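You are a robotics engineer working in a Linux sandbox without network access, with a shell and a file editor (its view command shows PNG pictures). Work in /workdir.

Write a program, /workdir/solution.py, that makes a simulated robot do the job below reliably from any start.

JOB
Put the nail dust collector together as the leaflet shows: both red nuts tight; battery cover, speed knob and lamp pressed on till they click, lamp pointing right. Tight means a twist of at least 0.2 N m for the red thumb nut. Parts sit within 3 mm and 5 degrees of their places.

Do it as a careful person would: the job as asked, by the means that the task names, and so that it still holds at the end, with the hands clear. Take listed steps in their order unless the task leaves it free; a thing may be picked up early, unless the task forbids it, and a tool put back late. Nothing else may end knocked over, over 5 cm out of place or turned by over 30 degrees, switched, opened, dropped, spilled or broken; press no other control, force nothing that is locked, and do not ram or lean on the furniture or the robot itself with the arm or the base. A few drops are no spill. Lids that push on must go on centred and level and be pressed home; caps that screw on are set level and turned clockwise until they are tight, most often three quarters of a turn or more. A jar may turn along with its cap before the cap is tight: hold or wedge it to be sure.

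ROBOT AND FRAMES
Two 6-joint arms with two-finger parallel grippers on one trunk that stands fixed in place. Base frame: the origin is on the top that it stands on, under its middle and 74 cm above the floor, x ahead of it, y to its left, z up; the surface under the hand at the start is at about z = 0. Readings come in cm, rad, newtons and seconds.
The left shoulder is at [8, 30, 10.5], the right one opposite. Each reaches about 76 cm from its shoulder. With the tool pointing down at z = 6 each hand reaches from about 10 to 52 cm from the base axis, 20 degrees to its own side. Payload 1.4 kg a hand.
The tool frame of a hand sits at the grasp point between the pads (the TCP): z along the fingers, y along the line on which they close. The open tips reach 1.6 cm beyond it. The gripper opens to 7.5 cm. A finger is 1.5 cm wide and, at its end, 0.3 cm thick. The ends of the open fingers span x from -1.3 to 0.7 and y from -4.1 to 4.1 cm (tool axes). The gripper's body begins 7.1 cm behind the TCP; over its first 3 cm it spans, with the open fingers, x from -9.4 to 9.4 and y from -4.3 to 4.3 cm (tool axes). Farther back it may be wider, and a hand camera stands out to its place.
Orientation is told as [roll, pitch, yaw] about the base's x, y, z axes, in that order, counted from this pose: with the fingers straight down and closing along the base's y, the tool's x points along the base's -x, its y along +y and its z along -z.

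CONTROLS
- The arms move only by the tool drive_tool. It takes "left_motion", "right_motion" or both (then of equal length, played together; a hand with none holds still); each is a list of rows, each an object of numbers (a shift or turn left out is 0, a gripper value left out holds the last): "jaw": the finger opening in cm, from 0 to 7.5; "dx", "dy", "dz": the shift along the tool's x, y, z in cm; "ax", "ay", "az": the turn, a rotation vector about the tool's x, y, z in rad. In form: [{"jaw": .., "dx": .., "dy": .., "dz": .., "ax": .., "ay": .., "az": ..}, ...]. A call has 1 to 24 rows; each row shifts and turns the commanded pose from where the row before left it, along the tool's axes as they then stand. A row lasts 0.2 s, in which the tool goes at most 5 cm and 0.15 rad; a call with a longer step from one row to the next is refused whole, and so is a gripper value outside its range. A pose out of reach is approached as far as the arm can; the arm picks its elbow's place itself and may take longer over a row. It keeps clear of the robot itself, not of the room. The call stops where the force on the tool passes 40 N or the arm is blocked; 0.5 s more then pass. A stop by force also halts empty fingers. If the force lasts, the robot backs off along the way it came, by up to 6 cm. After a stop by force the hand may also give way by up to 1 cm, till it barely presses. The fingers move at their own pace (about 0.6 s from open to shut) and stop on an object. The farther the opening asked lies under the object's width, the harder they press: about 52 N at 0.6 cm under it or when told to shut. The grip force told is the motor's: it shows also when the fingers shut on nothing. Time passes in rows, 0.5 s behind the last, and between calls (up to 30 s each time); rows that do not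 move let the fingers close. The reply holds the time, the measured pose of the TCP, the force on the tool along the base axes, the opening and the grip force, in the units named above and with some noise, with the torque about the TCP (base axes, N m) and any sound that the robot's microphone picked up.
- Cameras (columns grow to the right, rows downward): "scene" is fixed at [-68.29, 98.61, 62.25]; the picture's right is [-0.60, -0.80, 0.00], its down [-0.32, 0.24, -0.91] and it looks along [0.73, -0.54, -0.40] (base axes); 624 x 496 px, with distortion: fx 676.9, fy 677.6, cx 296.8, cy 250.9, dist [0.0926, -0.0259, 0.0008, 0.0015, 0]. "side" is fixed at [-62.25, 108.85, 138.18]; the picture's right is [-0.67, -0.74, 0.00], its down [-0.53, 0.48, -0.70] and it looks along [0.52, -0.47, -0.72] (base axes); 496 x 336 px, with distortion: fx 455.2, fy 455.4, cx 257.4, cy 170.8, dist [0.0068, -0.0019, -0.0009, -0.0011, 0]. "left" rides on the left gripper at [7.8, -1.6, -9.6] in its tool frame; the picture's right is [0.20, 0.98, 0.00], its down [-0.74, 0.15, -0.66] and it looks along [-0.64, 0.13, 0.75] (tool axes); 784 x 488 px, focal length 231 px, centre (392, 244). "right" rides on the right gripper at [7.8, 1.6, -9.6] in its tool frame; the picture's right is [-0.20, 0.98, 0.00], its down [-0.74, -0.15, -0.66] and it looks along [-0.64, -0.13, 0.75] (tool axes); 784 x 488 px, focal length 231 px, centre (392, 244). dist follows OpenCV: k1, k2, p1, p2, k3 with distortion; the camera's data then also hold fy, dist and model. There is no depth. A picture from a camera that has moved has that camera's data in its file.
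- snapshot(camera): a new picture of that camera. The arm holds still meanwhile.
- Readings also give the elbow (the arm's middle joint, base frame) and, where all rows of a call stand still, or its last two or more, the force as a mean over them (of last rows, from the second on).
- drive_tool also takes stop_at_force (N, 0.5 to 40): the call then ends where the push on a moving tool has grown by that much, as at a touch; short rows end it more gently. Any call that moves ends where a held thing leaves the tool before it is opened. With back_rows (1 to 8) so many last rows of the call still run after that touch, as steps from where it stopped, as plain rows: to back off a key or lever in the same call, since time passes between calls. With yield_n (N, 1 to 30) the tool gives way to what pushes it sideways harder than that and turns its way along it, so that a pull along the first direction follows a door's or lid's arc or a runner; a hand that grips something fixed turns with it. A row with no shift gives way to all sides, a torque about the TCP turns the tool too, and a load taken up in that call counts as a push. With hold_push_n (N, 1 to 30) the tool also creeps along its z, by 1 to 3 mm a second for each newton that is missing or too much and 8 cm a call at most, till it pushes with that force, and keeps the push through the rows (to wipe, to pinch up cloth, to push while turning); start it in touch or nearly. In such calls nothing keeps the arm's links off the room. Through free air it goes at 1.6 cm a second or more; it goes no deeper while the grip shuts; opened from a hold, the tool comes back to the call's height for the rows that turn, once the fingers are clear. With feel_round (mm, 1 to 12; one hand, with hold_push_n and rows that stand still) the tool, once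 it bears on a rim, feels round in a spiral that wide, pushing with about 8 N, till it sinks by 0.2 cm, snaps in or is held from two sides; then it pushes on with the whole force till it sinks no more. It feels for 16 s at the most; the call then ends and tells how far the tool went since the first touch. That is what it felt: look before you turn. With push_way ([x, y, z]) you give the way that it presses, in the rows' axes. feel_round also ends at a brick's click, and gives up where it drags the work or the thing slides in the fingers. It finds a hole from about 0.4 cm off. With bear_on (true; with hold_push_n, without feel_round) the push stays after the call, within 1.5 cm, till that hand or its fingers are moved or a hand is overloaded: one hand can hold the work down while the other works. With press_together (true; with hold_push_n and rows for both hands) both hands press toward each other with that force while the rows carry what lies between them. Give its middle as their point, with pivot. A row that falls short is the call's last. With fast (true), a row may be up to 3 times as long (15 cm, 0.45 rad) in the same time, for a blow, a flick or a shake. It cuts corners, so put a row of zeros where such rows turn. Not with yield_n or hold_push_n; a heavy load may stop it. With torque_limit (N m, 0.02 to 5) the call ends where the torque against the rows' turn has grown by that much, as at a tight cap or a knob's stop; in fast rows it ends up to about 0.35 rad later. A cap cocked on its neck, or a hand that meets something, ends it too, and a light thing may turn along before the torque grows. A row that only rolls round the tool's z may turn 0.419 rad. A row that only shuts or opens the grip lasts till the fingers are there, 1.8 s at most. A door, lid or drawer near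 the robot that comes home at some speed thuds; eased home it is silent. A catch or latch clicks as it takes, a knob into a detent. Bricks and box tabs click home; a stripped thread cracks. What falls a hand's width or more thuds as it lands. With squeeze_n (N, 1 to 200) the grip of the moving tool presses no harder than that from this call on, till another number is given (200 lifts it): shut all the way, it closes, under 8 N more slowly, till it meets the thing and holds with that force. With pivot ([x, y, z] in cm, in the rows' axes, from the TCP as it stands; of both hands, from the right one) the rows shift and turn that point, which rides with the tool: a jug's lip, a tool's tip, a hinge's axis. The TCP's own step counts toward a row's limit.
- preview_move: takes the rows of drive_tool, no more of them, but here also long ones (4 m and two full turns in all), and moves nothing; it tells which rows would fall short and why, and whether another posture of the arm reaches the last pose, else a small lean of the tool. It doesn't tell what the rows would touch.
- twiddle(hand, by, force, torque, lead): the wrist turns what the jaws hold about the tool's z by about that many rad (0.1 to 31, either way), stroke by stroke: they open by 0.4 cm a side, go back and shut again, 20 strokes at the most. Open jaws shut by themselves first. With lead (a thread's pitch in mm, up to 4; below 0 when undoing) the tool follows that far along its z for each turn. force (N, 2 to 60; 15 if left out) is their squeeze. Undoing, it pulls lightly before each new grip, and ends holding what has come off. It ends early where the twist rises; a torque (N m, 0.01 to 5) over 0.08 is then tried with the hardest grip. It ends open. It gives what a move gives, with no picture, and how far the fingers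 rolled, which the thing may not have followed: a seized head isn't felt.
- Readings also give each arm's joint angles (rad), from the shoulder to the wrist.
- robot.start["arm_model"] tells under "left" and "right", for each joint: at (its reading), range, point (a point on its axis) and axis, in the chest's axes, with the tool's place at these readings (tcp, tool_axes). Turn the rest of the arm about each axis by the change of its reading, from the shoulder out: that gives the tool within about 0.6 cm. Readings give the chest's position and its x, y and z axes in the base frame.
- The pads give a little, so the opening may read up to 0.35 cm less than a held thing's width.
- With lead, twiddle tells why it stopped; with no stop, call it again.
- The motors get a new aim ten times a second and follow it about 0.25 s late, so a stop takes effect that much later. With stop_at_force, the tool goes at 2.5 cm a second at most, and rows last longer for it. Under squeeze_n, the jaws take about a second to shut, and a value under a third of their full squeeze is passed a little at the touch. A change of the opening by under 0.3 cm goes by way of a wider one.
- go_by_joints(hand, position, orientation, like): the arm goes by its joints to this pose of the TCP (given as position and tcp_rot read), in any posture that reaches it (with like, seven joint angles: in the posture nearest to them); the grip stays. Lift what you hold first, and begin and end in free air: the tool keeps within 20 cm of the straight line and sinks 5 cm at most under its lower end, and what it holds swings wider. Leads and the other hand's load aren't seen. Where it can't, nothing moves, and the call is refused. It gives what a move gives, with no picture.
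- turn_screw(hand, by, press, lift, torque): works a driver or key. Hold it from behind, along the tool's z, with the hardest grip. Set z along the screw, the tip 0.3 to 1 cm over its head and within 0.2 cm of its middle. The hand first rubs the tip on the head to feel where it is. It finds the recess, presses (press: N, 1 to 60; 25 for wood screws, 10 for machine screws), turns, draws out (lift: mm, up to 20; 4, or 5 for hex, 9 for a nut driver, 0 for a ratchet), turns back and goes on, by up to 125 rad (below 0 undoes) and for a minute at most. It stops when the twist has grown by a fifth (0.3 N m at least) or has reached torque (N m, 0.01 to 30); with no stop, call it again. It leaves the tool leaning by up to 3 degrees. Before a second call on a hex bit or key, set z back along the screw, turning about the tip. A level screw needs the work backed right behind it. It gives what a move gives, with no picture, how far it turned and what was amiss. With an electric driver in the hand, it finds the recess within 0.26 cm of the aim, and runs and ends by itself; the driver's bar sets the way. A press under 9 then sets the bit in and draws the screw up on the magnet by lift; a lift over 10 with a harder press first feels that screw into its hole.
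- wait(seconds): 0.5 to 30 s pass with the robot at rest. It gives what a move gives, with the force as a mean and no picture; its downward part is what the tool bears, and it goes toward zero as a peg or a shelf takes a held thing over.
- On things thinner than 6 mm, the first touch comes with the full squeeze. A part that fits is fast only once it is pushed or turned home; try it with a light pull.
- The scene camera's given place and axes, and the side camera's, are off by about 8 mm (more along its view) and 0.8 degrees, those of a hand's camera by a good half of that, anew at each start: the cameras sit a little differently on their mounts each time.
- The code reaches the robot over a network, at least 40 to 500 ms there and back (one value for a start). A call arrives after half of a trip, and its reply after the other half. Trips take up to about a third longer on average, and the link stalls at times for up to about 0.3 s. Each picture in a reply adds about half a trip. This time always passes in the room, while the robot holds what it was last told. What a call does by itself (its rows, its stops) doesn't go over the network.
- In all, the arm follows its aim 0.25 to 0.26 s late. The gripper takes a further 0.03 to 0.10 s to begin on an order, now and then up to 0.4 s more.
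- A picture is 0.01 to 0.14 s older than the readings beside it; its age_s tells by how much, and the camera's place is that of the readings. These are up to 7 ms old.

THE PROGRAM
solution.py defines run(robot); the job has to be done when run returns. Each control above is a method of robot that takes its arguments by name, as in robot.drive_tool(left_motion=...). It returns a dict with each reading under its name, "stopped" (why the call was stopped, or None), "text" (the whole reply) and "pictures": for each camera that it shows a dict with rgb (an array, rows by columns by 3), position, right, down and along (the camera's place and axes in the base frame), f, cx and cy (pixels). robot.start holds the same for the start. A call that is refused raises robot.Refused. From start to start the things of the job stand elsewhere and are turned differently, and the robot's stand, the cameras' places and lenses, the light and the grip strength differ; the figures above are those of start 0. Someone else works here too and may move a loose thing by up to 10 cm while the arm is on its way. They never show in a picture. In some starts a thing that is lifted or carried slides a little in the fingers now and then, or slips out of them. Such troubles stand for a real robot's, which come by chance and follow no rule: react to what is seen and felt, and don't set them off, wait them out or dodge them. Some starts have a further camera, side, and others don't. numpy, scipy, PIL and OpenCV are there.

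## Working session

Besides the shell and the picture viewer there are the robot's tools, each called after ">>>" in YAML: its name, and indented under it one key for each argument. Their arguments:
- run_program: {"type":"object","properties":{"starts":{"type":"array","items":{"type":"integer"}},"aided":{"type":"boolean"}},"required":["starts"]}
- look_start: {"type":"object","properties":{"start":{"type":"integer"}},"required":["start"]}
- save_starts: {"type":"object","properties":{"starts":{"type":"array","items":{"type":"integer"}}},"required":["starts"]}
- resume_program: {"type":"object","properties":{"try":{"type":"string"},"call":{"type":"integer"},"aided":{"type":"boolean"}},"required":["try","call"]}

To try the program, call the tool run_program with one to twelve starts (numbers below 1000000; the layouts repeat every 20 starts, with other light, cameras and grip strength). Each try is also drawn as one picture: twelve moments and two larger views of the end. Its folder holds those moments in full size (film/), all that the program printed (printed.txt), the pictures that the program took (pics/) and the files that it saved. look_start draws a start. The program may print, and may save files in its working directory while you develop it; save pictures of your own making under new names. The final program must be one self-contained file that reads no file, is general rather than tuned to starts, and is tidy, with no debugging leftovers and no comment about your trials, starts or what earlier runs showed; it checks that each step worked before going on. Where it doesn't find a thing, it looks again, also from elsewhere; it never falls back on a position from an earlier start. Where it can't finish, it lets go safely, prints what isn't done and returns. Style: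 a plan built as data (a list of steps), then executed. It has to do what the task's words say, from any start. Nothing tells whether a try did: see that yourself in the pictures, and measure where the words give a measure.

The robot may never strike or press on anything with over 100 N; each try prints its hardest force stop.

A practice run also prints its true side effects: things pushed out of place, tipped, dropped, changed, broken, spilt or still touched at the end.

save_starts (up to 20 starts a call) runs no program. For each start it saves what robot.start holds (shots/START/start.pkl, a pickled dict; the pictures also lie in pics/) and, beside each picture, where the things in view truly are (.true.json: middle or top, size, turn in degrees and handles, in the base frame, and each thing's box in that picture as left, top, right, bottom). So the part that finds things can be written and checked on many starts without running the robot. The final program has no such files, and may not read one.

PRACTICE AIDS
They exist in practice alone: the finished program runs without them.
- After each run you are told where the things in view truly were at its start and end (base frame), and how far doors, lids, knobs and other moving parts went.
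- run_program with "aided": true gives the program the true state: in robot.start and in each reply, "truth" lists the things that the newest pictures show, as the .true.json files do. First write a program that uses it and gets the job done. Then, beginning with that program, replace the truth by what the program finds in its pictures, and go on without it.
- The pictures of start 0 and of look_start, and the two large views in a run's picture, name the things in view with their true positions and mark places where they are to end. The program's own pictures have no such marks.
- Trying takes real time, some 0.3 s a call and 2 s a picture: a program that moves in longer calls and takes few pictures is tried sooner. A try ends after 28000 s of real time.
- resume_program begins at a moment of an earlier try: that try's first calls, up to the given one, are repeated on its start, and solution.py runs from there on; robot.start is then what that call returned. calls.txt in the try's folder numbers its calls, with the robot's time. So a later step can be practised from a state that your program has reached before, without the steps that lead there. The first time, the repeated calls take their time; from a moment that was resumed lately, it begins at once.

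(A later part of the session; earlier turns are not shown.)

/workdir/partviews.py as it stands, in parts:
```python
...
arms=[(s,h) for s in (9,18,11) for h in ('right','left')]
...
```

View /workdir/runs/006_start9/film.png

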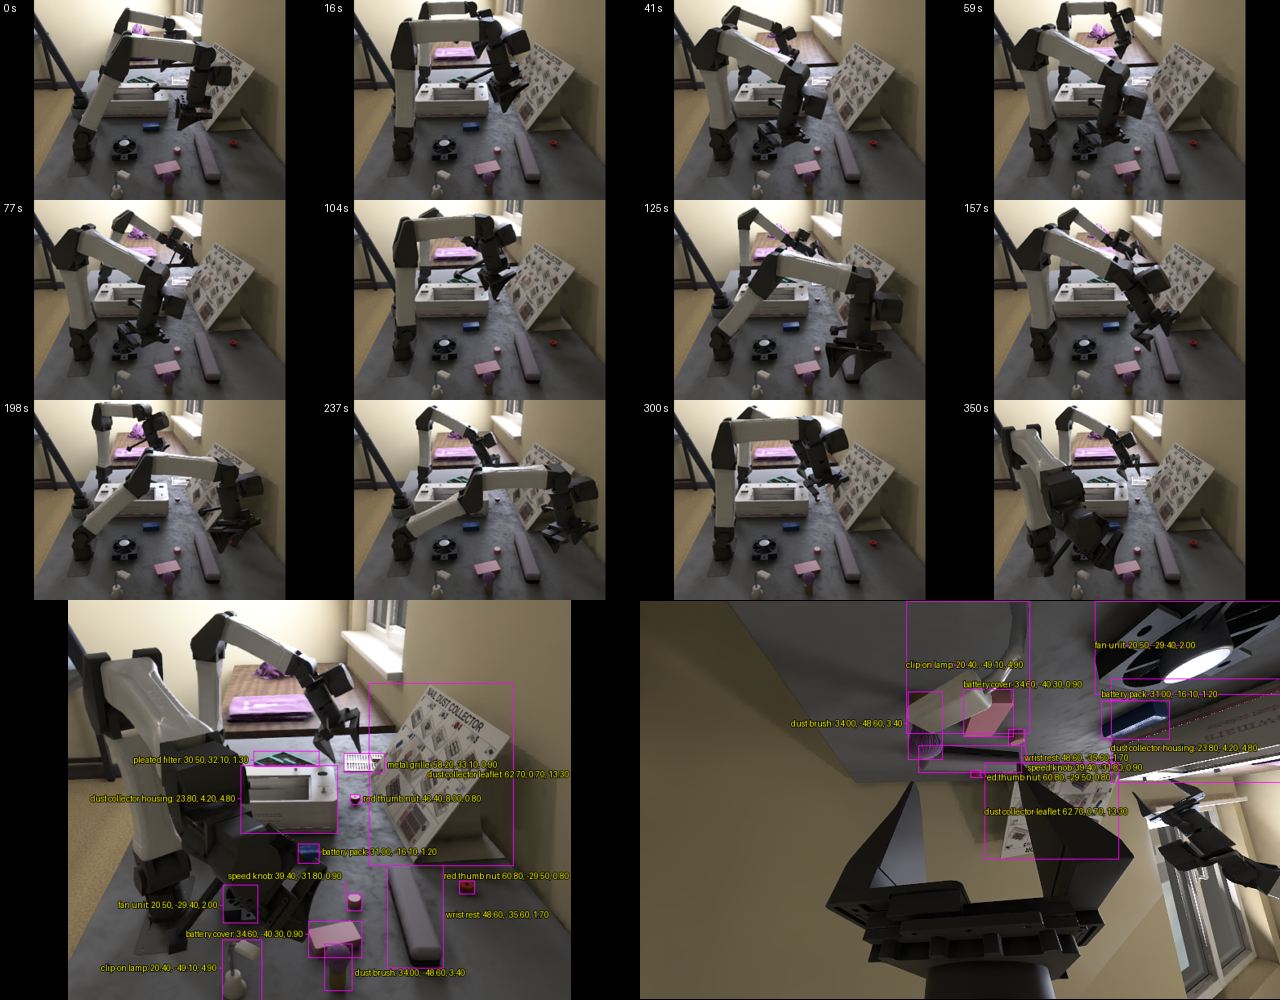

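```bash
mkdir -p /workdir/old && cd /workdir && mv errm.py errm2.py fitgrip.py fithouse.py fitparts.py kin0.py partviews.py x1.py xlib.py calX.pkl views.pkl views2.pkl grip.pkl errlib.py vis0.py kin.py old/ && rm pv.pkl && cat > src/a_geometry.py <<'EOF'
"""Puts the nail dust collector together with two arms and their hand cameras.

The hand cameras survey the table, which also calibrates the arms. Each part is then
fetched, lined up with its place by eye, seated by feel and checked in a new picture.
Lengths are in cm and angles in rad; a pose is a 4 x 4 matrix, a twist is (shift, turn).
"""
import itertools
from dataclasses import dataclass, field

import cv2
import numpy as np
from scipy import ndimage
from scipy.linalg import block_diag
from scipy.spatial import ConvexHull
from scipy.spatial.transform import Rotation

DEG = np.pi / 180
X, Y, Z = 0, 1, 2


class Trouble(Exception):
    """Something did not work as intended."""


# ---------------------------------------------------------------- geometry

def shift(x=0.0, y=0.0, z=0.0):
    offset = np.stack(np.broadcast_arrays(x, y, z), -1)
    pose = np.tile(np.eye(4), offset.shape[:-1] + (1, 1))
    pose[..., :3, 3] = offset
    return pose


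def turn(axis, angle):
    pose = np.tile(np.eye(4), np.shape(angle) + (1, 1))
    a, b = (axis + 1) % 3, (axis + 2) % 3
    pose[..., a, a] = pose[..., b, b] = np.cos(angle)
    pose[..., b, a] = np.sin(angle)
    pose[..., a, b] = -np.sin(angle)
    return pose


def inv(pose):
    return np.linalg.inv(pose)


def apply(pose, points):
    return np.asarray(points) @ np.swapaxes(pose[..., :3, :3], -1, -2) + pose[..., None, :3, 3]


def from_twist(twist):
    twist = np.asarray(twist, float)
    pose = shift(*twist.T[:3])
    pose[..., :3, :3] = Rotation.from_rotvec(twist[..., 3:]).as_matrix()
    return pose


def to_twist(pose):
    return np.concatenate([pose[..., :3, 3], Rotation.from_matrix(pose[..., :3, :3]).as_rotvec()], -1)


def adjoint(pose):
    """Carries a twist from the pose's own axes into those of its parent."""
    axes = pose[:3, :3]
    return np.block([[axes, np.cross(pose[:3, 3], axes.T).T], [np.zeros((3, 3)), axes]])


def norm(vectors):
    return np.linalg.norm(vectors, axis=-1)


def unit(vectors):
    return vectors / (norm(vectors)[..., None] + 1e-12)


def wrap(angle, period=2 * np.pi):
    return (angle + period / 2) % period - period / 2


def spread(shifts, degrees):
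    """Covariance of a twist with these standard deviations."""
    return np.diag(np.r_[np.ones(3) * shifts, np.ones(3) * degrees * DEG] ** 2)


def lattice(*axes):
    return np.stack(np.meshgrid(*axes, indexing="ij"), -1).reshape(-1, len(axes))


EOF
cat > src/b_kinematics.py <<'EOF'
# ---------------------------------------------------------------- kinematics

SIDES = {"left": 1, "right": -1}
LINKS = shift(*np.array([[0, 0, 0], [2, 0, 0], [0, 0, 26.4], [-6, 0, 24.5], [0, 0, 7.4], [0, 0, 0],
                         [4.4, 0, 16.63]]).T)
AXES = (Z, Y, Y, Y, X, Z)
LOWEST = np.array([-2.58, -1.535, 0.035, -1.535, -1.535, -2.059])
HIGHEST = np.array([2.58, 2.059, 3.054, 1.535, 1.535, 2.059])
DOWN = turn(Y, np.pi)


def chain(foot, joints):
    """Poses of the six joints and of the tool, stacked along the first axis."""
    poses = [foot]
    for link, axis, angle in zip(LINKS, AXES, np.moveaxis(joints, -1, 0)):
        poses.append(poses[-1] @ link @ turn(axis, angle))
    return np.array(poses[1:] + [poses[-1] @ LINKS[6]])


def posture(swing, reach, height, lean, roll, spin):
    """Joint angles for a wrist at this reach and height from the foot; NaN if too far."""
    upper, fore = LINKS[2, Z, 3], norm(LINKS[3, :3, 3])
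    x = reach - LINKS[1, X, 3] - LINKS[4, Z, 3] * np.sin(lean)
    z = height + LINKS[4, Z, 3] * np.cos(lean)
    cosine = (x * x + z * z - upper ** 2 - fore ** 2) / (2 * upper * fore)
    bend = np.arccos(np.where(abs(cosine) < 0.98, cosine, np.nan))
    shoulder = np.arctan2(x, z) - np.arctan2(fore * np.sin(bend), upper + fore * cosine)
    elbow = bend - np.arctan2(LINKS[3, X, 3], LINKS[3, Z, 3])
    return np.stack(np.broadcast_arrays(swing, shoulder, elbow, np.pi - lean - shoulder - elbow, roll, spin), -1)


def solve(foot, tool):
    """Joint angles at which the motors read this tool pose."""
    wrist = inv(foot) @ tool @ inv(LINKS[6])
    x, y, z = np.moveaxis(wrist[..., :3, 3], -1, 0)
    swing = np.arctan2(y, x)
    m = turn(Z, -swing) @ wrist
    return posture(swing, np.hypot(x, y), z, np.arctan2(m[..., X, Z], -m[..., Z, Z]),
                   np.arcsin(np.clip(-m[..., Y, Z], -1, 1)), np.arctan2(m[..., Y, X], m[..., Y, Y]))


def leeway(joints):
    """Angle left to the nearest joint limit; negative if the posture is impossible."""
    return np.nan_to_num(np.minimum(joints - LOWEST, HIGHEST - joints), nan=-9).min(-1)


EOF
cat > dev_rec.py <<'EOF'


import pickle as _pk, time as _tm, traceback as _tb
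class Rec:
    """dev wrapper: records calls"""
    def __init__(s,robot): s._r=robot; s.start=robot.start; s.Refused=robot.Refused; s.log=[]; s.n=0
    def __getattr__(s,name):
        if name.startswith('_'): raise AttributeError(name)
        def f(**k):
            s.n+=1
            try: o=getattr(s._r,name)(**k)
            except s.Refused as e: s.log.append((name,k,str(e))); raise
            s.log.append((name,k,o)); return o
        return f
    def save(s):
        _pk.dump((s.start,s.log),open('log.pkl','wb'))
EOF
cat > x_survey.py <<'EOF'
def read_pose(o,h):
    r=o[h+'_tcp_rot'];return shift(*o[h+'_position'])@turn(Z,r[2])@turn(Y,r[1])@turn(X,r[0])@DOWN
SURVEY=[(0,30,29,.35,0,0)]+[(s,26,28,.3,0,0) for s in (-1.1,)]+[(s,21,33,.55,.4,1.57) for s in (-1.3,-.65,0,.65,1.3)]+[(1.1,26,28,.3,0,0)]+[(s,33,31,.5,-.45,-1.57) for s in (1.4,.7,0,-.7,-1.4)]
def run(robot):
    R=Rec(robot);foot={h:shift(6,30*s,10.5) for h,s in SIDES.items()}
    try: print(open('/workdir/dev_rec.py').read()[:30])
    except Exception as e: print('no read',e)
    import os;print(os.getcwd(),os.listdir('.'),os.cpu_count(),cv2.__version__)
    q={h:solve(foot[h],read_pose(R.start,h)) for h in SIDES}
    def go(goal):
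        n=max(int(max(abs(goal[h]-q[h]).sum()/.13,1)) for h in SIDES)
        while True:
            u=np.linspace(0,1,n+1)[:,None];rows={}
            for h in SIDES:
                T=chain(foot[h],q[h]+(goal[h]-q[h])*u)[-1];rows[h]=to_twist(inv(T[:-1])@T[1:])
            if max(max(norm(r[:,:3]).max()/4,norm(r[:,3:]).max()/.13) for r in rows.values())<1: break
            n+=1
        rows={h:[dict(zip(('dx','dy','dz','ax','ay','az'),map(float,r))) for r in rows[h]]+[{},{}] for h in SIDES}
        for i in range(0,n+2,24): R.drive_tool(**{h+'_motion':rows[h][i:i+24] for h in SIDES})
        q.update(goal)
    go({h:posture(q[h][0],34,29,.35,q[h][4],q[h][5]) for h in SIDES})
    for s in SURVEY:
        go({h:posture(*s) for h in SIDES})
        for h in SIDES: R.snapshot(camera=h)
    R.save();print(' '*2500)
EOF
cat src/a_geometry.py src/b_kinematics.py dev_rec.py x_survey.py > solution.py; python -c "
from solution import *
np.set_printoptions(precision=2,suppress=True,linewidth=150)
M=from_twist([7.82,-1.65,-9.68,-.599,-.487,1.304])
for s in SURVEY:
    q=posture(*s);T=chain(shift(6,30,10.5),q);C=T[-1]@M
    print(q,round(leeway(q),2),T[-1][:3,3],C[:3,3],C[:3,2],abs(solve(shift(6,30,10.5),T[-1])-q).max()<1e-6)
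"
```

```text
[0.   0.08 1.34 1.37 0.   0.  ] 0.16 [37.57 30.   22.37] [26.9  28.35 28.78] [ 0.86  0.13 -0.49] True
[-1.1  -0.07  1.53  1.38  0.    0.  ] 0.15 [18.12  6.19 21.31] [11.96 14.65 28.25] [ 0.5  -0.69 -0.53] True
[-1.3  -0.23  1.47  1.35  0.4   1.57] 0.18 [11.66  0.54 28.98] [21.04  7.79 33.12] [-0.76 -0.57 -0.31] True
[-0.65 -0.23  1.47  1.35  0.4   1.57] 0.18 [28.34  9.98 28.98] [31.41 21.42 33.12] [-0.26 -0.91 -0.31] True
[ 0.   -0.23  1.47  1.35  0.4   1.57] 0.18 [35.9  27.58 28.98] [31.42 38.55 33.12] [ 0.35 -0.89 -0.31] True
[ 0.65 -0.23  1.47  1.35  0.4   1.57] 0.18 [31.27 46.17 28.98] [21.06 52.19 33.12] [ 0.81 -0.49 -0.31] True
[ 1.3  -0.23  1.47  1.35  0.4   1.57] 0.18 [16.33 58.16 28.98] [ 4.56 56.78 33.12] [ 0.95  0.1  -0.31] True
[ 1.1  -0.07  1.53  1.38  0.    0.  ] 0.15 [18.12 53.81 21.31] [14.9  43.85 28.25] [ 0.26  0.81 -0.53] True
[ 1.4   0.19  1.14  1.31 -0.45 -1.57] 0.23 [ 9.76 71.05 26.68] [20.66 68.05 32.13] [-0.88  0.23 -0.42] True
[ 0.7   0.19  1.14  1.31 -0.45 -1.57] 0.23 [35.32 58.98 26.68] [41.73 49.66 32.13] [-0.53  0.74 -0.42] True
[ 0.    0.19  1.14  1.31 -0.45 -1.57] 0.23 [47.09 33.27 26.68] [45.99 22.02 32.13] [ 0.08  0.91 -0.42] True
[-0.7   0.19  1.14  1.31 -0.45 -1.57] 0.23 [39.54  6.03 26.68] [31.44 -1.87 32.13] [ 0.64  0.64 -0.42] True
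[-1.4   0.19  1.14  1.31 -0.45 -1.57] 0.23 [16.21 -9.94 26.68] [  4.93 -10.76  32.13] [ 0.91  0.08 -0.42] True
```

```bash
cd /workdir && python - <<'EOF'
import re
s=open('x_survey.py').read()
s=re.sub(r"SURVEY=.*\n","SURVEY=[(0,30,29,.3,0,0),(-1.1,22,26,.15,0,0)]+[(s,20,31,.4,-.55,1.57) for s in (-1.3,-.65,0,.65,1.3)]+[(1.1,22,26,.15,0,0)]+[(s,34,31,.42,.55,-1.57) for s in (1.4,.8,.2,-.4,-1.)]\n",s)
open('x_survey.py','w').write(s)
EOF
cat src/a_geometry.py src/b_kinematics.py dev_rec.py x_survey.py > solution.py; python -c "
from solution import *
np.set_printoptions(precision=2,suppress=True,linewidth=150)
M=from_twist([7.82,-1.65,-9.68,-.599,-.487,1.304])
for s in SURVEY:
    q=posture(*s);T=chain(shift(6,30,10.5),q);C=T[-1]@M
    print(q,round(leeway(q),2),T[-1][:3,3],C[:3,3],C[:3,2],abs(solve(shift(6,30,10.5),T[-1])-q).max()<1e-6)
"
```

```text
[0.   0.1  1.31 1.43 0.   0.  ] 0.11 [36.71 30.   22.31] [26.38 28.35 29.25] [ 0.84  0.13 -0.53] True
[-1.1  -0.2   1.71  1.48  0.    0.  ] 0.06 [15.13 12.06 19.4 ] [ 9.5  19.49 27.8 ] [ 0.46 -0.61 -0.65] True
[-1.3  -0.26  1.56  1.44 -0.55  1.57] 0.09 [24.58  9.6  30.56] [24.43 16.13 41.28] [-0.01 -0.53 -0.85] True
[-0.65 -0.26  1.56  1.44 -0.55  1.57] 0.09 [33.13 25.   30.56] [29.06 30.11 41.28] [ 0.31 -0.43 -0.85] True
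[ 0.   -0.26  1.56  1.44 -0.55  1.57] 0.09 [30.62 42.44 30.56] [24.29 44.05 41.28] [ 0.5  -0.15 -0.85] True
[ 0.65 -0.26  1.56  1.44 -0.55  1.57] 0.09 [18.07 54.81 30.56] [12.06 52.25 41.28] [ 0.49  0.18 -0.85] True
[ 1.3  -0.26  1.56  1.44 -0.55  1.57] 0.09 [ 0.6  57.05 30.56] [-2.64 51.38 41.28] [ 0.28  0.45 -0.85] True
[ 1.1  -0.2   1.71  1.48  0.    0.  ] 0.06 [15.13 47.94 19.4 ] [12.44 39.02 27.8 ] [ 0.22  0.73 -0.65] True
[ 1.4   0.27  1.04  1.42  0.55 -1.57] 0.12 [24.86 66.16 30.65] [25.85 62.41 42.59] [-0.1   0.3  -0.95] True
[ 0.8   0.27  1.04  1.42  0.55 -1.57] 0.12 [41.99 49.19 30.65] [40.68 45.54 42.59] [ 0.08  0.31 -0.95] True
[ 0.2   0.27  1.04  1.42  0.55 -1.57] 0.12 [46.54 25.52 30.65] [43.4  23.24 42.59] [ 0.24  0.21 -0.95] True
[-0.4   0.27  1.04  1.42  0.55 -1.57] 0.12 [36.93  3.41 30.65] [33.05  3.31 42.59] [ 0.32  0.03 -0.95] True
[-1.    0.27  1.04  1.42  0.55 -1.57] 0.12 [16.51 -9.41 30.65] [13.25 -7.3  42.59] [ 0.28 -0.15 -0.95] True
```

>>> run_program:
  starts: [0,1,2,3,4,5,6,7,8,9]
  aided: true

```text
start 0: the program ran to its end; ended at 47 s after 41 calls; force stops 0; side effects: none; picture: runs/007_start0/film.png
truly, at the start (base frame, cm): dust collector housing middle [29.5, 27.4, 4.8], turned 85.0 degrees; fan unit middle [16.3, 0.2, 2.0], turned 140.0 degrees; pleated filter middle [19.4, 57.0, 1.3], turned -152.0 degrees; metal grille middle [49.1, 60.6, 0.9], turned 158.0 degrees; battery pack middle [39.6, -6.0, 1.2], turned -130.0 degrees; dust brush middle [7.6, -14.9, 3.4], turned -162.0 degrees; wrist rest middle [58.2, -13.6, 1.7], turned -165.0 degrees; red thumb nut middle [38.5, -33.2, 0.8], turned 54.0 degrees; red thumb nut middle [28.1, -22.3, 0.8], turned 95.0 degrees; battery cover middle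 [38.4, -16.9, 0.9], turned -79.0 degrees; clip-on lamp middle [24.9, -14.6, 4.9], turned -42.0 degrees; dust collector leaflet middle [57.6, 19.5, 13.3], turned -82.0 degrees
truly, at the end (base frame, cm): dust collector housing middle [29.5, 27.4, 4.8], turned 85.0 degrees; fan unit middle [16.3, 0.2, 2.0], turned 140.0 degrees; pleated filter middle [19.4, 57.0, 1.3], turned -152.0 degrees; metal grille middle [49.1, 60.6, 0.9], turned 158.0 degrees; battery pack middle [39.6, -6.0, 1.2], turned -130.0 degrees; dust brush middle [7.6, -14.9, 3.4], turned -162.0 degrees; wrist rest middle [58.2, -13.6, 1.7], turned -165.0 degrees; red thumb nut middle [38.5, -33.2, 0.8], turned 54.0 degrees; red thumb nut middle [28.1, -22.3, 0.8], turned 95.0 degrees; battery cover middle [38.4, -16.9, 0.9], turned -79.0 degrees; speed knob middle [30.1, 5.4, 0.9], turned 180.0 degrees; clip-on lamp middle [24.9, -14.6, 4.9], turned -42.0 degrees

start 1: the program ran to its end; ended at 46 s after 41 calls; force stops 0; side effects: none; picture: runs/007_start1/film.png
truly, at the start (base frame, cm): dust collector housing middle [37.7, 23.0, 4.8], turned -86.0 degrees; fan unit middle [21.2, -11.6, 2.0], turned -168.0 degrees; pleated filter middle [20.7, 50.1, 1.3], turned -177.0 degrees; metal grille middle [51.4, 56.1, 0.9], turned -38.0 degrees; battery pack middle [22.2, -25.7, 1.2], turned -78.0 degrees; dust brush middle [51.5, -33.1, 3.4], turned -72.0 degrees; wrist rest middle [49.3, -11.5, 1.7], turned -90.0 degrees; red thumb nut middle [14.1, 14.0, 0.8], turned -74.0 degrees; red thumb nut middle [65.1, -7.3, 0.8], turned -32.0 degrees; battery cover middle [37.4, -12.3, 0.9], turned 75.0 degrees; speed knob middle [36.6, -1.4, 0.9], turned -129.0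 degrees; clip-on lamp middle [43.7, -26.9, 4.9], turned -12.0 degrees; dust collector leaflet middle [63.1, 18.8, 13.3], turned -90.0 degrees
truly, at the end (base frame, cm): dust collector housing middle [37.7, 23.0, 4.8], turned -86.0 degrees; fan unit middle [21.2, -11.6, 2.0], turned -168.0 degrees; pleated filter middle [20.7, 50.1, 1.3], turned -177.0 degrees; metal grille middle [51.4, 56.1, 0.9], turned -38.0 degrees; battery pack middle [22.2, -25.7, 1.2], turned -78.0 degrees; dust brush middle [51.5, -33.1, 3.4], turned -72.0 degrees; wrist rest middle [49.3, -11.5, 1.7], turned -90.0 degrees; red thumb nut middle [14.1, 14.0, 0.8], turned -74.0 degrees; red thumb nut middle [65.1, -7.3, 0.8], turned -32.0 degrees; battery cover middle [37.4, -12.3, 0.9], turned 75.0 degrees; speed knob middle [36.6, -1.4, 0.9], turned -129.0 degrees; clip-on lamp middle [43.7, -26.9, 4.9], turned -12.0 degrees

start 2: the program ran to its end; ended at 47 s after 41 calls; force stops 0; side effects: none; picture: runs/007_start2/film.png
truly, at the start (base frame, cm): dust collector housing middle [26.1, -6.3, 4.8], turned -16.0 degrees; fan unit middle [28.6, -32.7, 2.0], turned -88.0 degrees; pleated filter middle [24.2, 27.0, 1.3], turned -96.0 degrees; metal grille middle [55.3, 27.9, 0.9], turned -150.0 degrees; battery pack middle [11.5, -50.5, 1.2], turned 26.0 degrees; dust brush middle [30.7, -65.5, 3.4], turned 46.0 degrees; wrist rest middle [57.1, -49.1, 1.7], turned -114.0 degrees; red thumb nut middle [21.0, -53.5, 0.8], turned -26.0 degrees; red thumb nut middle [17.9, -39.2, 0.8], turned -109.0 degrees; battery cover middle [36.8, -47.0, 0.9], turned -93.0 degrees; speed knob middle [39.1, -34.7, 0.9], turned 18.0 degrees; clip-on lamp middle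 [28.7, -49.2, 4.9], turned 96.0 degrees; sealed red polish bottle middle [-17.4, -62.3, 3.6], turned -180.0 degrees; sealed teal polish bottle middle [-17.4, -69.3, 3.6], turned -169.0 degrees; dust collector leaflet middle [59.0, -10.2, 13.3], turned -94.0 degrees; sealed white polish bottle middle [-17.4, -76.3, 2.9], turned -158.0 degrees
truly, at the end (base frame, cm): dust collector housing middle [26.1, -6.3, 4.8], turned -16.0 degrees; fan unit middle [28.6, -32.7, 2.0], turned -88.0 degrees; pleated filter middle [24.2, 27.0, 1.3], turned -96.0 degrees; metal grille middle [55.3, 27.9, 0.9], turned -150.0 degrees; battery pack middle [11.5, -50.5, 1.2], turned 26.0 degrees; dust brush middle [30.7, -65.5, 3.4], turned 46.0 degrees; wrist rest middle [57.1, -49.1, 1.7], turned -114.0 degrees; red thumb nut middle [21.0, -53.5, 0.8], turned -26.0 degrees; red thumb nut middle [17.9, -39.2, 0.8], turned -109.0 degrees; battery cover middle [36.8, -47.0, 0.9], turned -93.0 degrees; speed knob middle [39.1, -34.7, 0.9], turned 18.0 degrees; clip-on lamp middle [28.7, -49.2, 4.9], turned 96.0 degrees; sealed teal polish bottle middle [-17.4, -69.3, 3.6], turned -169.0 degrees; sealed red polish bottle middle [-17.4, -62.3, 3.6], turned -180.0 degrees; sealed white polish bottle middle [-17.4, -76.3, 2.9], turned -158.0 degrees

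start 3: the program ran to its end; ended at 56 s after 41 calls; force stops 0; side effects: none; picture: runs/007_start3/film.png
truly, at the start (base frame, cm): dust collector housing middle [24.7, 5.4, 4.8], turned 176.0 degrees; fan unit middle [17.5, -19.1, 2.0], turned -10.0 degrees; pleated filter middle [22.7, 28.8, 1.3], turned -1.0 degrees; metal grille middle [48.7, 53.0, 0.9], turned 135.0 degrees; battery pack middle [23.6, -32.1, 1.2], turned -3.0 degrees; dust brush middle [46.1, -25.7, 3.4], turned -85.0 degrees; wrist rest middle [55.2, -21.2, 1.7], turned 90.0 degrees; red thumb nut middle [38.0, -12.0, 0.8], turned -60.0 degrees; red thumb nut middle [29.9, -21.5, 0.8], turned 161.0 degrees; battery cover middle [38.3, -27.3, 0.9], turned -81.0 degrees; speed knob middle [40.2, -20.1, 0.9], turned 52.0 degrees; clip-on lamp middle [37.6, -42.0, 4.9], turned 157.0 degrees; dust collector leaflet middle [61.0, 14.8, 13.3], turned -92.0 degrees
truly, at the end (base frame, cm): dust collector housing middle [24.7, 5.4, 4.8], turned 176.0 degrees; fan unit middle [17.5, -19.1, 2.0], turned -10.0 degrees; pleated filter middle [22.7, 28.8, 1.3], turned -1.0 degrees; metal grille middle [48.7, 53.0, 0.9], turned 135.0 degrees; battery pack middle [23.6, -32.1, 1.2], turned -3.0 degrees; dust brush middle [46.1, -25.7, 3.4], turned -85.0 degrees; wrist rest middle [55.2, -21.2, 1.7], turned 90.0 degrees; red thumb nut middle [38.0, -12.0, 0.8], turned -60.0 degrees; red thumb nut middle [29.9, -21.5, 0.8], turned 161.0 degrees; battery cover middle [38.3, -27.3, 0.9], turned -81.0 degrees; speed knob middle [40.2, -20.1, 0.9], turned 52.0 degrees; clip-on lamp middle [37.6, -42.0, 4.9], turned 157.0 degrees

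start 4: the program ran to its end; ended at 48 s after 41 calls; force stops 0; side effects: none; picture: runs/007_start4/film.png
truly, at the start (base frame, cm): dust collector housing middle [33.1, 23.5, 4.8], turned 4.0 degrees; fan unit middle [11.2, -12.9, 2.0], turned 172.0 degrees; pleated filter middle [26.7, 50.5, 1.3], turned -130.0 degrees; metal grille middle [54.2, 47.5, 0.9], turned 169.0 degrees; battery pack middle [33.5, -30.1, 1.2], turned 80.0 degrees; dust brush middle [16.0, 3.4, 3.4], turned 139.0 degrees; wrist rest middle [34.6, 3.5, 1.7], turned 24.0 degrees; red thumb nut middle [13.0, -33.4, 0.8], turned 3.0 degrees; red thumb nut middle [32.8, -16.8, 0.8], turned -66.0 degrees; battery cover middle [44.8, -33.4, 0.9], turned -144.0 degrees; speed knob middle [44.4, -25.4, 0.9], turned 152.0 degrees; clip-on lamp middle [28.1, -40.5, 4.9], turned -174.0 degrees; dust collector leaflet middle [61.9, 7.2, 13.3], turned -90.0 degrees
truly, at the end (base frame, cm): dust collector housing middle [33.1, 23.5, 4.8], turned 4.0 degrees; fan unit middle [11.2, -12.9, 2.0], turned 172.0 degrees; pleated filter middle [26.7, 50.5, 1.3], turned -130.0 degrees; metal grille middle [54.2, 47.5, 0.9], turned 169.0 degrees; battery pack middle [33.5, -30.1, 1.2], turned 80.0 degrees; dust brush middle [16.0, 3.4, 3.4], turned 139.0 degrees; wrist rest middle [34.6, 3.5, 1.7], turned 24.0 degrees; red thumb nut middle [13.0, -33.4, 0.8], turned 3.0 degrees; red thumb nut middle [32.8, -16.8, 0.8], turned -66.0 degrees; battery cover middle [44.8, -33.4, 0.9], turned -144.0 degrees; speed knob middle [44.4, -25.4, 0.9], turned 152.0 degrees; clip-on lamp middle [28.1, -40.5, 4.9], turned -174.0 degrees

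start 5: the program ran to its end; ended at 52 s after 41 calls; force stops 0; side effects: none; picture: runs/007_start5/film.png
truly, at the start (base frame, cm): dust collector housing middle [35.1, 19.6, 4.8], turned -88.0 degrees; fan unit middle [18.8, -7.6, 2.0], turned -141.0 degrees; pleated filter middle [17.9, 50.6, 1.3], turned -18.0 degrees; metal grille middle [45.2, 60.5, 0.9], turned -63.0 degrees; battery pack middle [17.0, -19.9, 1.2], turned -75.0 degrees; dust brush middle [13.2, 11.1, 3.4], turned 12.0 degrees; wrist rest middle [48.3, -11.1, 1.7], turned -92.0 degrees; red thumb nut middle [62.8, -14.1, 0.8], turned -16.0 degrees; red thumb nut middle [49.1, 16.8, 0.8], turned -140.0 degrees; battery cover middle [34.5, -8.1, 0.9], turned -102.0 degrees; speed knob middle [41.2, -1.0, 0.9], turned -29.0 degrees; clip-on lamp middle [39.2, -29.8, 4.9], turned -158.0 degrees; dust collector leaflet middle [62.2, 14.3, 13.3], turned -90.0 degrees
truly, at the end (base frame, cm): dust collector housing middle [35.1, 19.6, 4.8], turned -88.0 degrees; fan unit middle [18.8, -7.6, 2.0], turned -141.0 degrees; pleated filter middle [17.9, 50.6, 1.3], turned -18.0 degrees; metal grille middle [45.2, 60.5, 0.9], turned -63.0 degrees; battery pack middle [17.0, -19.9, 1.2], turned -75.0 degrees; dust brush middle [13.2, 11.1, 3.4], turned 12.0 degrees; wrist rest middle [48.3, -11.1, 1.7], turned -92.0 degrees; red thumb nut middle [62.8, -14.1, 0.8], turned -16.0 degrees; red thumb nut middle [49.1, 16.8, 0.8], turned -140.0 degrees; battery cover middle [34.5, -8.1, 0.9], turned -102.0 degrees; speed knob middle [41.2, -1.0, 0.9], turned -29.0 degrees; clip-on lamp middle [39.2, -29.8, 4.9], turned -158.0 degrees

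start 6: the program ran to its end; ended at 61 s after 41 calls; force stops 0; side effects: none; picture: runs/007_start6/film.png
truly, at the start (base frame, cm): dust collector housing middle [31.9, 21.2, 4.8], turned -104.0 degrees; fan unit middle [17.2, -7.9, 2.0], turned -104.0 degrees; pleated filter middle [21.6, 54.8, 1.3], turned 134.0 degrees; metal grille middle [58.4, 56.2, 0.9], turned -66.0 degrees; battery pack middle [22.4, -27.1, 1.2], turned 16.0 degrees; dust brush middle [54.2, -7.2, 3.4], turned -45.0 degrees; wrist rest middle [49.1, -23.2, 1.7], turned -73.0 degrees; red thumb nut middle [43.1, -2.2, 0.8], turned -155.0 degrees; red thumb nut middle [36.6, -5.9, 0.8], turned 56.0 degrees; battery cover middle [33.2, -20.0, 0.9], turned -84.0 degrees; speed knob middle [36.0, -0.5, 0.9], turned 104.0 degrees; clip-on lamp middle [36.2, -29.1, 4.9], turned -100.0 degrees; dust collector leaflet middle [62.9, 20.3, 13.3], turned -89.0 degrees
truly, at the end (base frame, cm): dust collector housing middle [31.9, 21.2, 4.8], turned -104.0 degrees; fan unit middle [17.2, -7.9, 2.0], turned -104.0 degrees; pleated filter middle [21.6, 54.8, 1.3], turned 134.0 degrees; metal grille middle [58.4, 56.2, 0.9], turned -66.0 degrees; battery pack middle [22.4, -27.1, 1.2], turned 16.0 degrees; dust brush middle [54.2, -7.2, 3.4], turned -45.0 degrees; wrist rest middle [49.1, -23.2, 1.7], turned -73.0 degrees; red thumb nut middle [43.1, -2.2, 0.8], turned -155.0 degrees; red thumb nut middle [36.6, -5.9, 0.8], turned 56.0 degrees; battery cover middle [33.2, -20.0, 0.9], turned -84.0 degrees; speed knob middle [36.0, -0.5, 0.9], turned 104.0 degrees; clip-on lamp middle [36.2, -29.1, 4.9], turned -100.0 degrees

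start 7: the program ran to its end; ended at 59 s after 41 calls; force stops 0; side effects: none; picture: runs/007_start7/film.png
truly, at the start (base frame, cm): dust collector housing middle [32.9, 24.5, 4.8], turned -91.0 degrees; fan unit middle [21.8, -2.3, 2.0], turned -109.0 degrees; pleated filter middle [8.7, 48.3, 1.3], turned 66.0 degrees; metal grille middle [46.7, 60.7, 0.9], turned 155.0 degrees; battery pack middle [16.7, -28.7, 1.2], turned 104.0 degrees; dust brush middle [37.7, 2.3, 3.4], turned -22.0 degrees; wrist rest middle [60.3, -15.9, 1.7], turned 82.0 degrees; red thumb nut middle [36.8, -20.4, 0.8], turned -114.0 degrees; red thumb nut middle [16.3, 16.4, 0.8], turned -109.0 degrees; battery cover middle [37.7, -12.9, 0.9], turned -114.0 degrees; speed knob middle [39.0, -3.6, 0.9], turned -73.0 degrees; clip-on lamp middle [28.1, -17.6, 4.9], turned 82.0 degrees; dust collector leaflet middle [60.5, 23.2, 13.3], turned -83.0 degrees
truly, at the end (base frame, cm): dust collector housing middle [32.9, 24.5, 4.8], turned -91.0 degrees; fan unit middle [21.8, -2.3, 2.0], turned -109.0 degrees; pleated filter middle [8.7, 48.3, 1.3], turned 66.0 degrees; metal grille middle [46.7, 60.7, 0.9], turned 155.0 degrees; battery pack middle [16.7, -28.7, 1.2], turned 104.0 degrees; dust brush middle [37.7, 2.3, 3.4], turned -22.0 degrees; wrist rest middle [60.3, -15.9, 1.7], turned 82.0 degrees; red thumb nut middle [36.8, -20.4, 0.8], turned -114.0 degrees; red thumb nut middle [16.3, 16.4, 0.8], turned -109.0 degrees; battery cover middle [37.7, -12.9, 0.9], turned -114.0 degrees; speed knob middle [39.0, -3.6, 0.9], turned -73.0 degrees; clip-on lamp middle [28.1, -17.6, 4.9], turned 82.0 degrees

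start 8: the program ran to its end; ended at 47 s after 41 calls; force stops 0; side effects: none; picture: runs/007_start8/film.png
truly, at the start (base frame, cm): dust collector housing middle [29.3, 18.7, 4.8], turned -86.0 degrees; fan unit middle [27.2, -8.8, 2.0], turned -89.0 degrees; pleated filter middle [13.3, 49.5, 1.3], turned 71.0 degrees; metal grille middle [41.0, 55.1, 0.9], turned -125.0 degrees; battery pack middle [28.4, -27.1, 1.2], turned 78.0 degrees; dust brush middle [47.7, -1.4, 3.4], turned 82.0 degrees; wrist rest middle [60.6, -16.3, 1.7], turned -48.0 degrees; red thumb nut middle [9.9, -0.5, 0.8], turned -115.0 degrees; red thumb nut middle [19.3, -9.1, 0.8], turned 1.0 degrees; battery cover middle [40.2, -21.4, 0.9], turned -125.0 degrees; speed knob middle [43.5, -6.9, 0.9], turned -104.0 degrees; clip-on lamp middle [44.1, -32.9, 4.9], turned 8.0 degrees; dust collector leaflet middle [62.8, 18.8, 13.3], turned -92.0 degrees
truly, at the end (base frame, cm): dust collector housing middle [29.3, 18.7, 4.8], turned -86.0 degrees; fan unit middle [27.2, -8.8, 2.0], turned -89.0 degrees; pleated filter middle [13.3, 49.5, 1.3], turned 71.0 degrees; metal grille middle [41.0, 55.1, 0.9], turned -125.0 degrees; battery pack middle [28.4, -27.1, 1.2], turned 78.0 degrees; dust brush middle [47.7, -1.4, 3.4], turned 82.0 degrees; wrist rest middle [60.6, -16.3, 1.7], turned -48.0 degrees; red thumb nut middle [9.9, -0.5, 0.8], turned -115.0 degrees; red thumb nut middle [19.3, -9.1, 0.8], turned 1.0 degrees; battery cover middle [40.2, -21.4, 0.9], turned -125.0 degrees; speed knob middle [43.5, -6.9, 0.9], turned -104.0 degrees; clip-on lamp middle [44.1, -32.9, 4.9], turned 8.0 degrees

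start 9: the program ran to its end; ended at 56 s after 41 calls; force stops 0; side effects: none; picture: runs/007_start9/film.png
truly, at the start (base frame, cm): dust collector housing middle [23.8, 4.2, 4.8], turned -4.0 degrees; fan unit middle [20.5, -29.4, 2.0], turned -89.0 degrees; pleated filter middle [30.5, 32.1, 1.3], turned -52.0 degrees; metal grille middle [58.2, 33.1, 0.9], turned 172.0 degrees; battery pack middle [31.0, -16.1, 1.2], turned -88.0 degrees; dust brush middle [34.0, -48.6, 3.4], turned -156.0 degrees; wrist rest middle [48.6, -35.6, 1.7], turned -94.0 degrees; red thumb nut middle [46.4, 8.0, 0.8], turned 6.0 degrees; red thumb nut middle [60.8, -29.5, 0.8], turned 23.0 degrees; battery cover middle [34.6, -40.3, 0.9], turned -78.0 degrees; speed knob middle [39.4, -31.8, 0.9], turned -64.0 degrees; clip-on lamp middle [20.4, -49.1, 4.9], turned -37.0 degrees; dust collector leaflet middle [62.7, 0.7, 13.3], turned -89.0 degrees
truly, at the end (base frame, cm): dust collector housing middle [23.8, 4.2, 4.8], turned -4.0 degrees; fan unit middle [20.5, -29.4, 2.0], turned -89.0 degrees; pleated filter middle [30.5, 32.1, 1.3], turned -52.0 degrees; metal grille middle [58.2, 33.1, 0.9], turned 172.0 degrees; battery pack middle [31.0, -16.1, 1.2], turned -88.0 degrees; dust brush middle [34.0, -48.6, 3.4], turned -156.0 degrees; wrist rest middle [48.6, -35.6, 1.7], turned -94.0 degrees; red thumb nut middle [46.4, 8.0, 0.8], turned 6.0 degrees; red thumb nut middle [60.8, -29.5, 0.8], turned 23.0 degrees; battery cover middle [34.6, -40.3, 0.9], turned -78.0 degrees; speed knob middle [39.4, -31.8, 0.9], turned -64.0 degrees; clip-on lamp middle [20.4, -49.1, 4.9], turned -37.0 degrees; sealed white polish bottle middle [-17.4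, -66.3, 2.9], turned -158.0 degrees; sealed teal polish bottle middle [-17.4, -59.3, 3.6], turned -169.0 degrees
```

```bash
cd /workdir; ls runs; head -c 400 runs/*7_start0/printed.txt
```

```text
002_start0
003_start0
004_start11
004_start18
004_start9
005_start10
006_start11
006_start18
006_start9
007_start0
007_start1
007_start2
007_start3
007_start4
007_start5
007_start6
007_start7
007_start8
007_start9


import pickle as _pk, time a
/workdir/runs/007_start0 ['.link', 'solution.py', 'printed.txt', 'pics'] 2 4.12.0
                                                                                                                                                                                                                                                                                               
```

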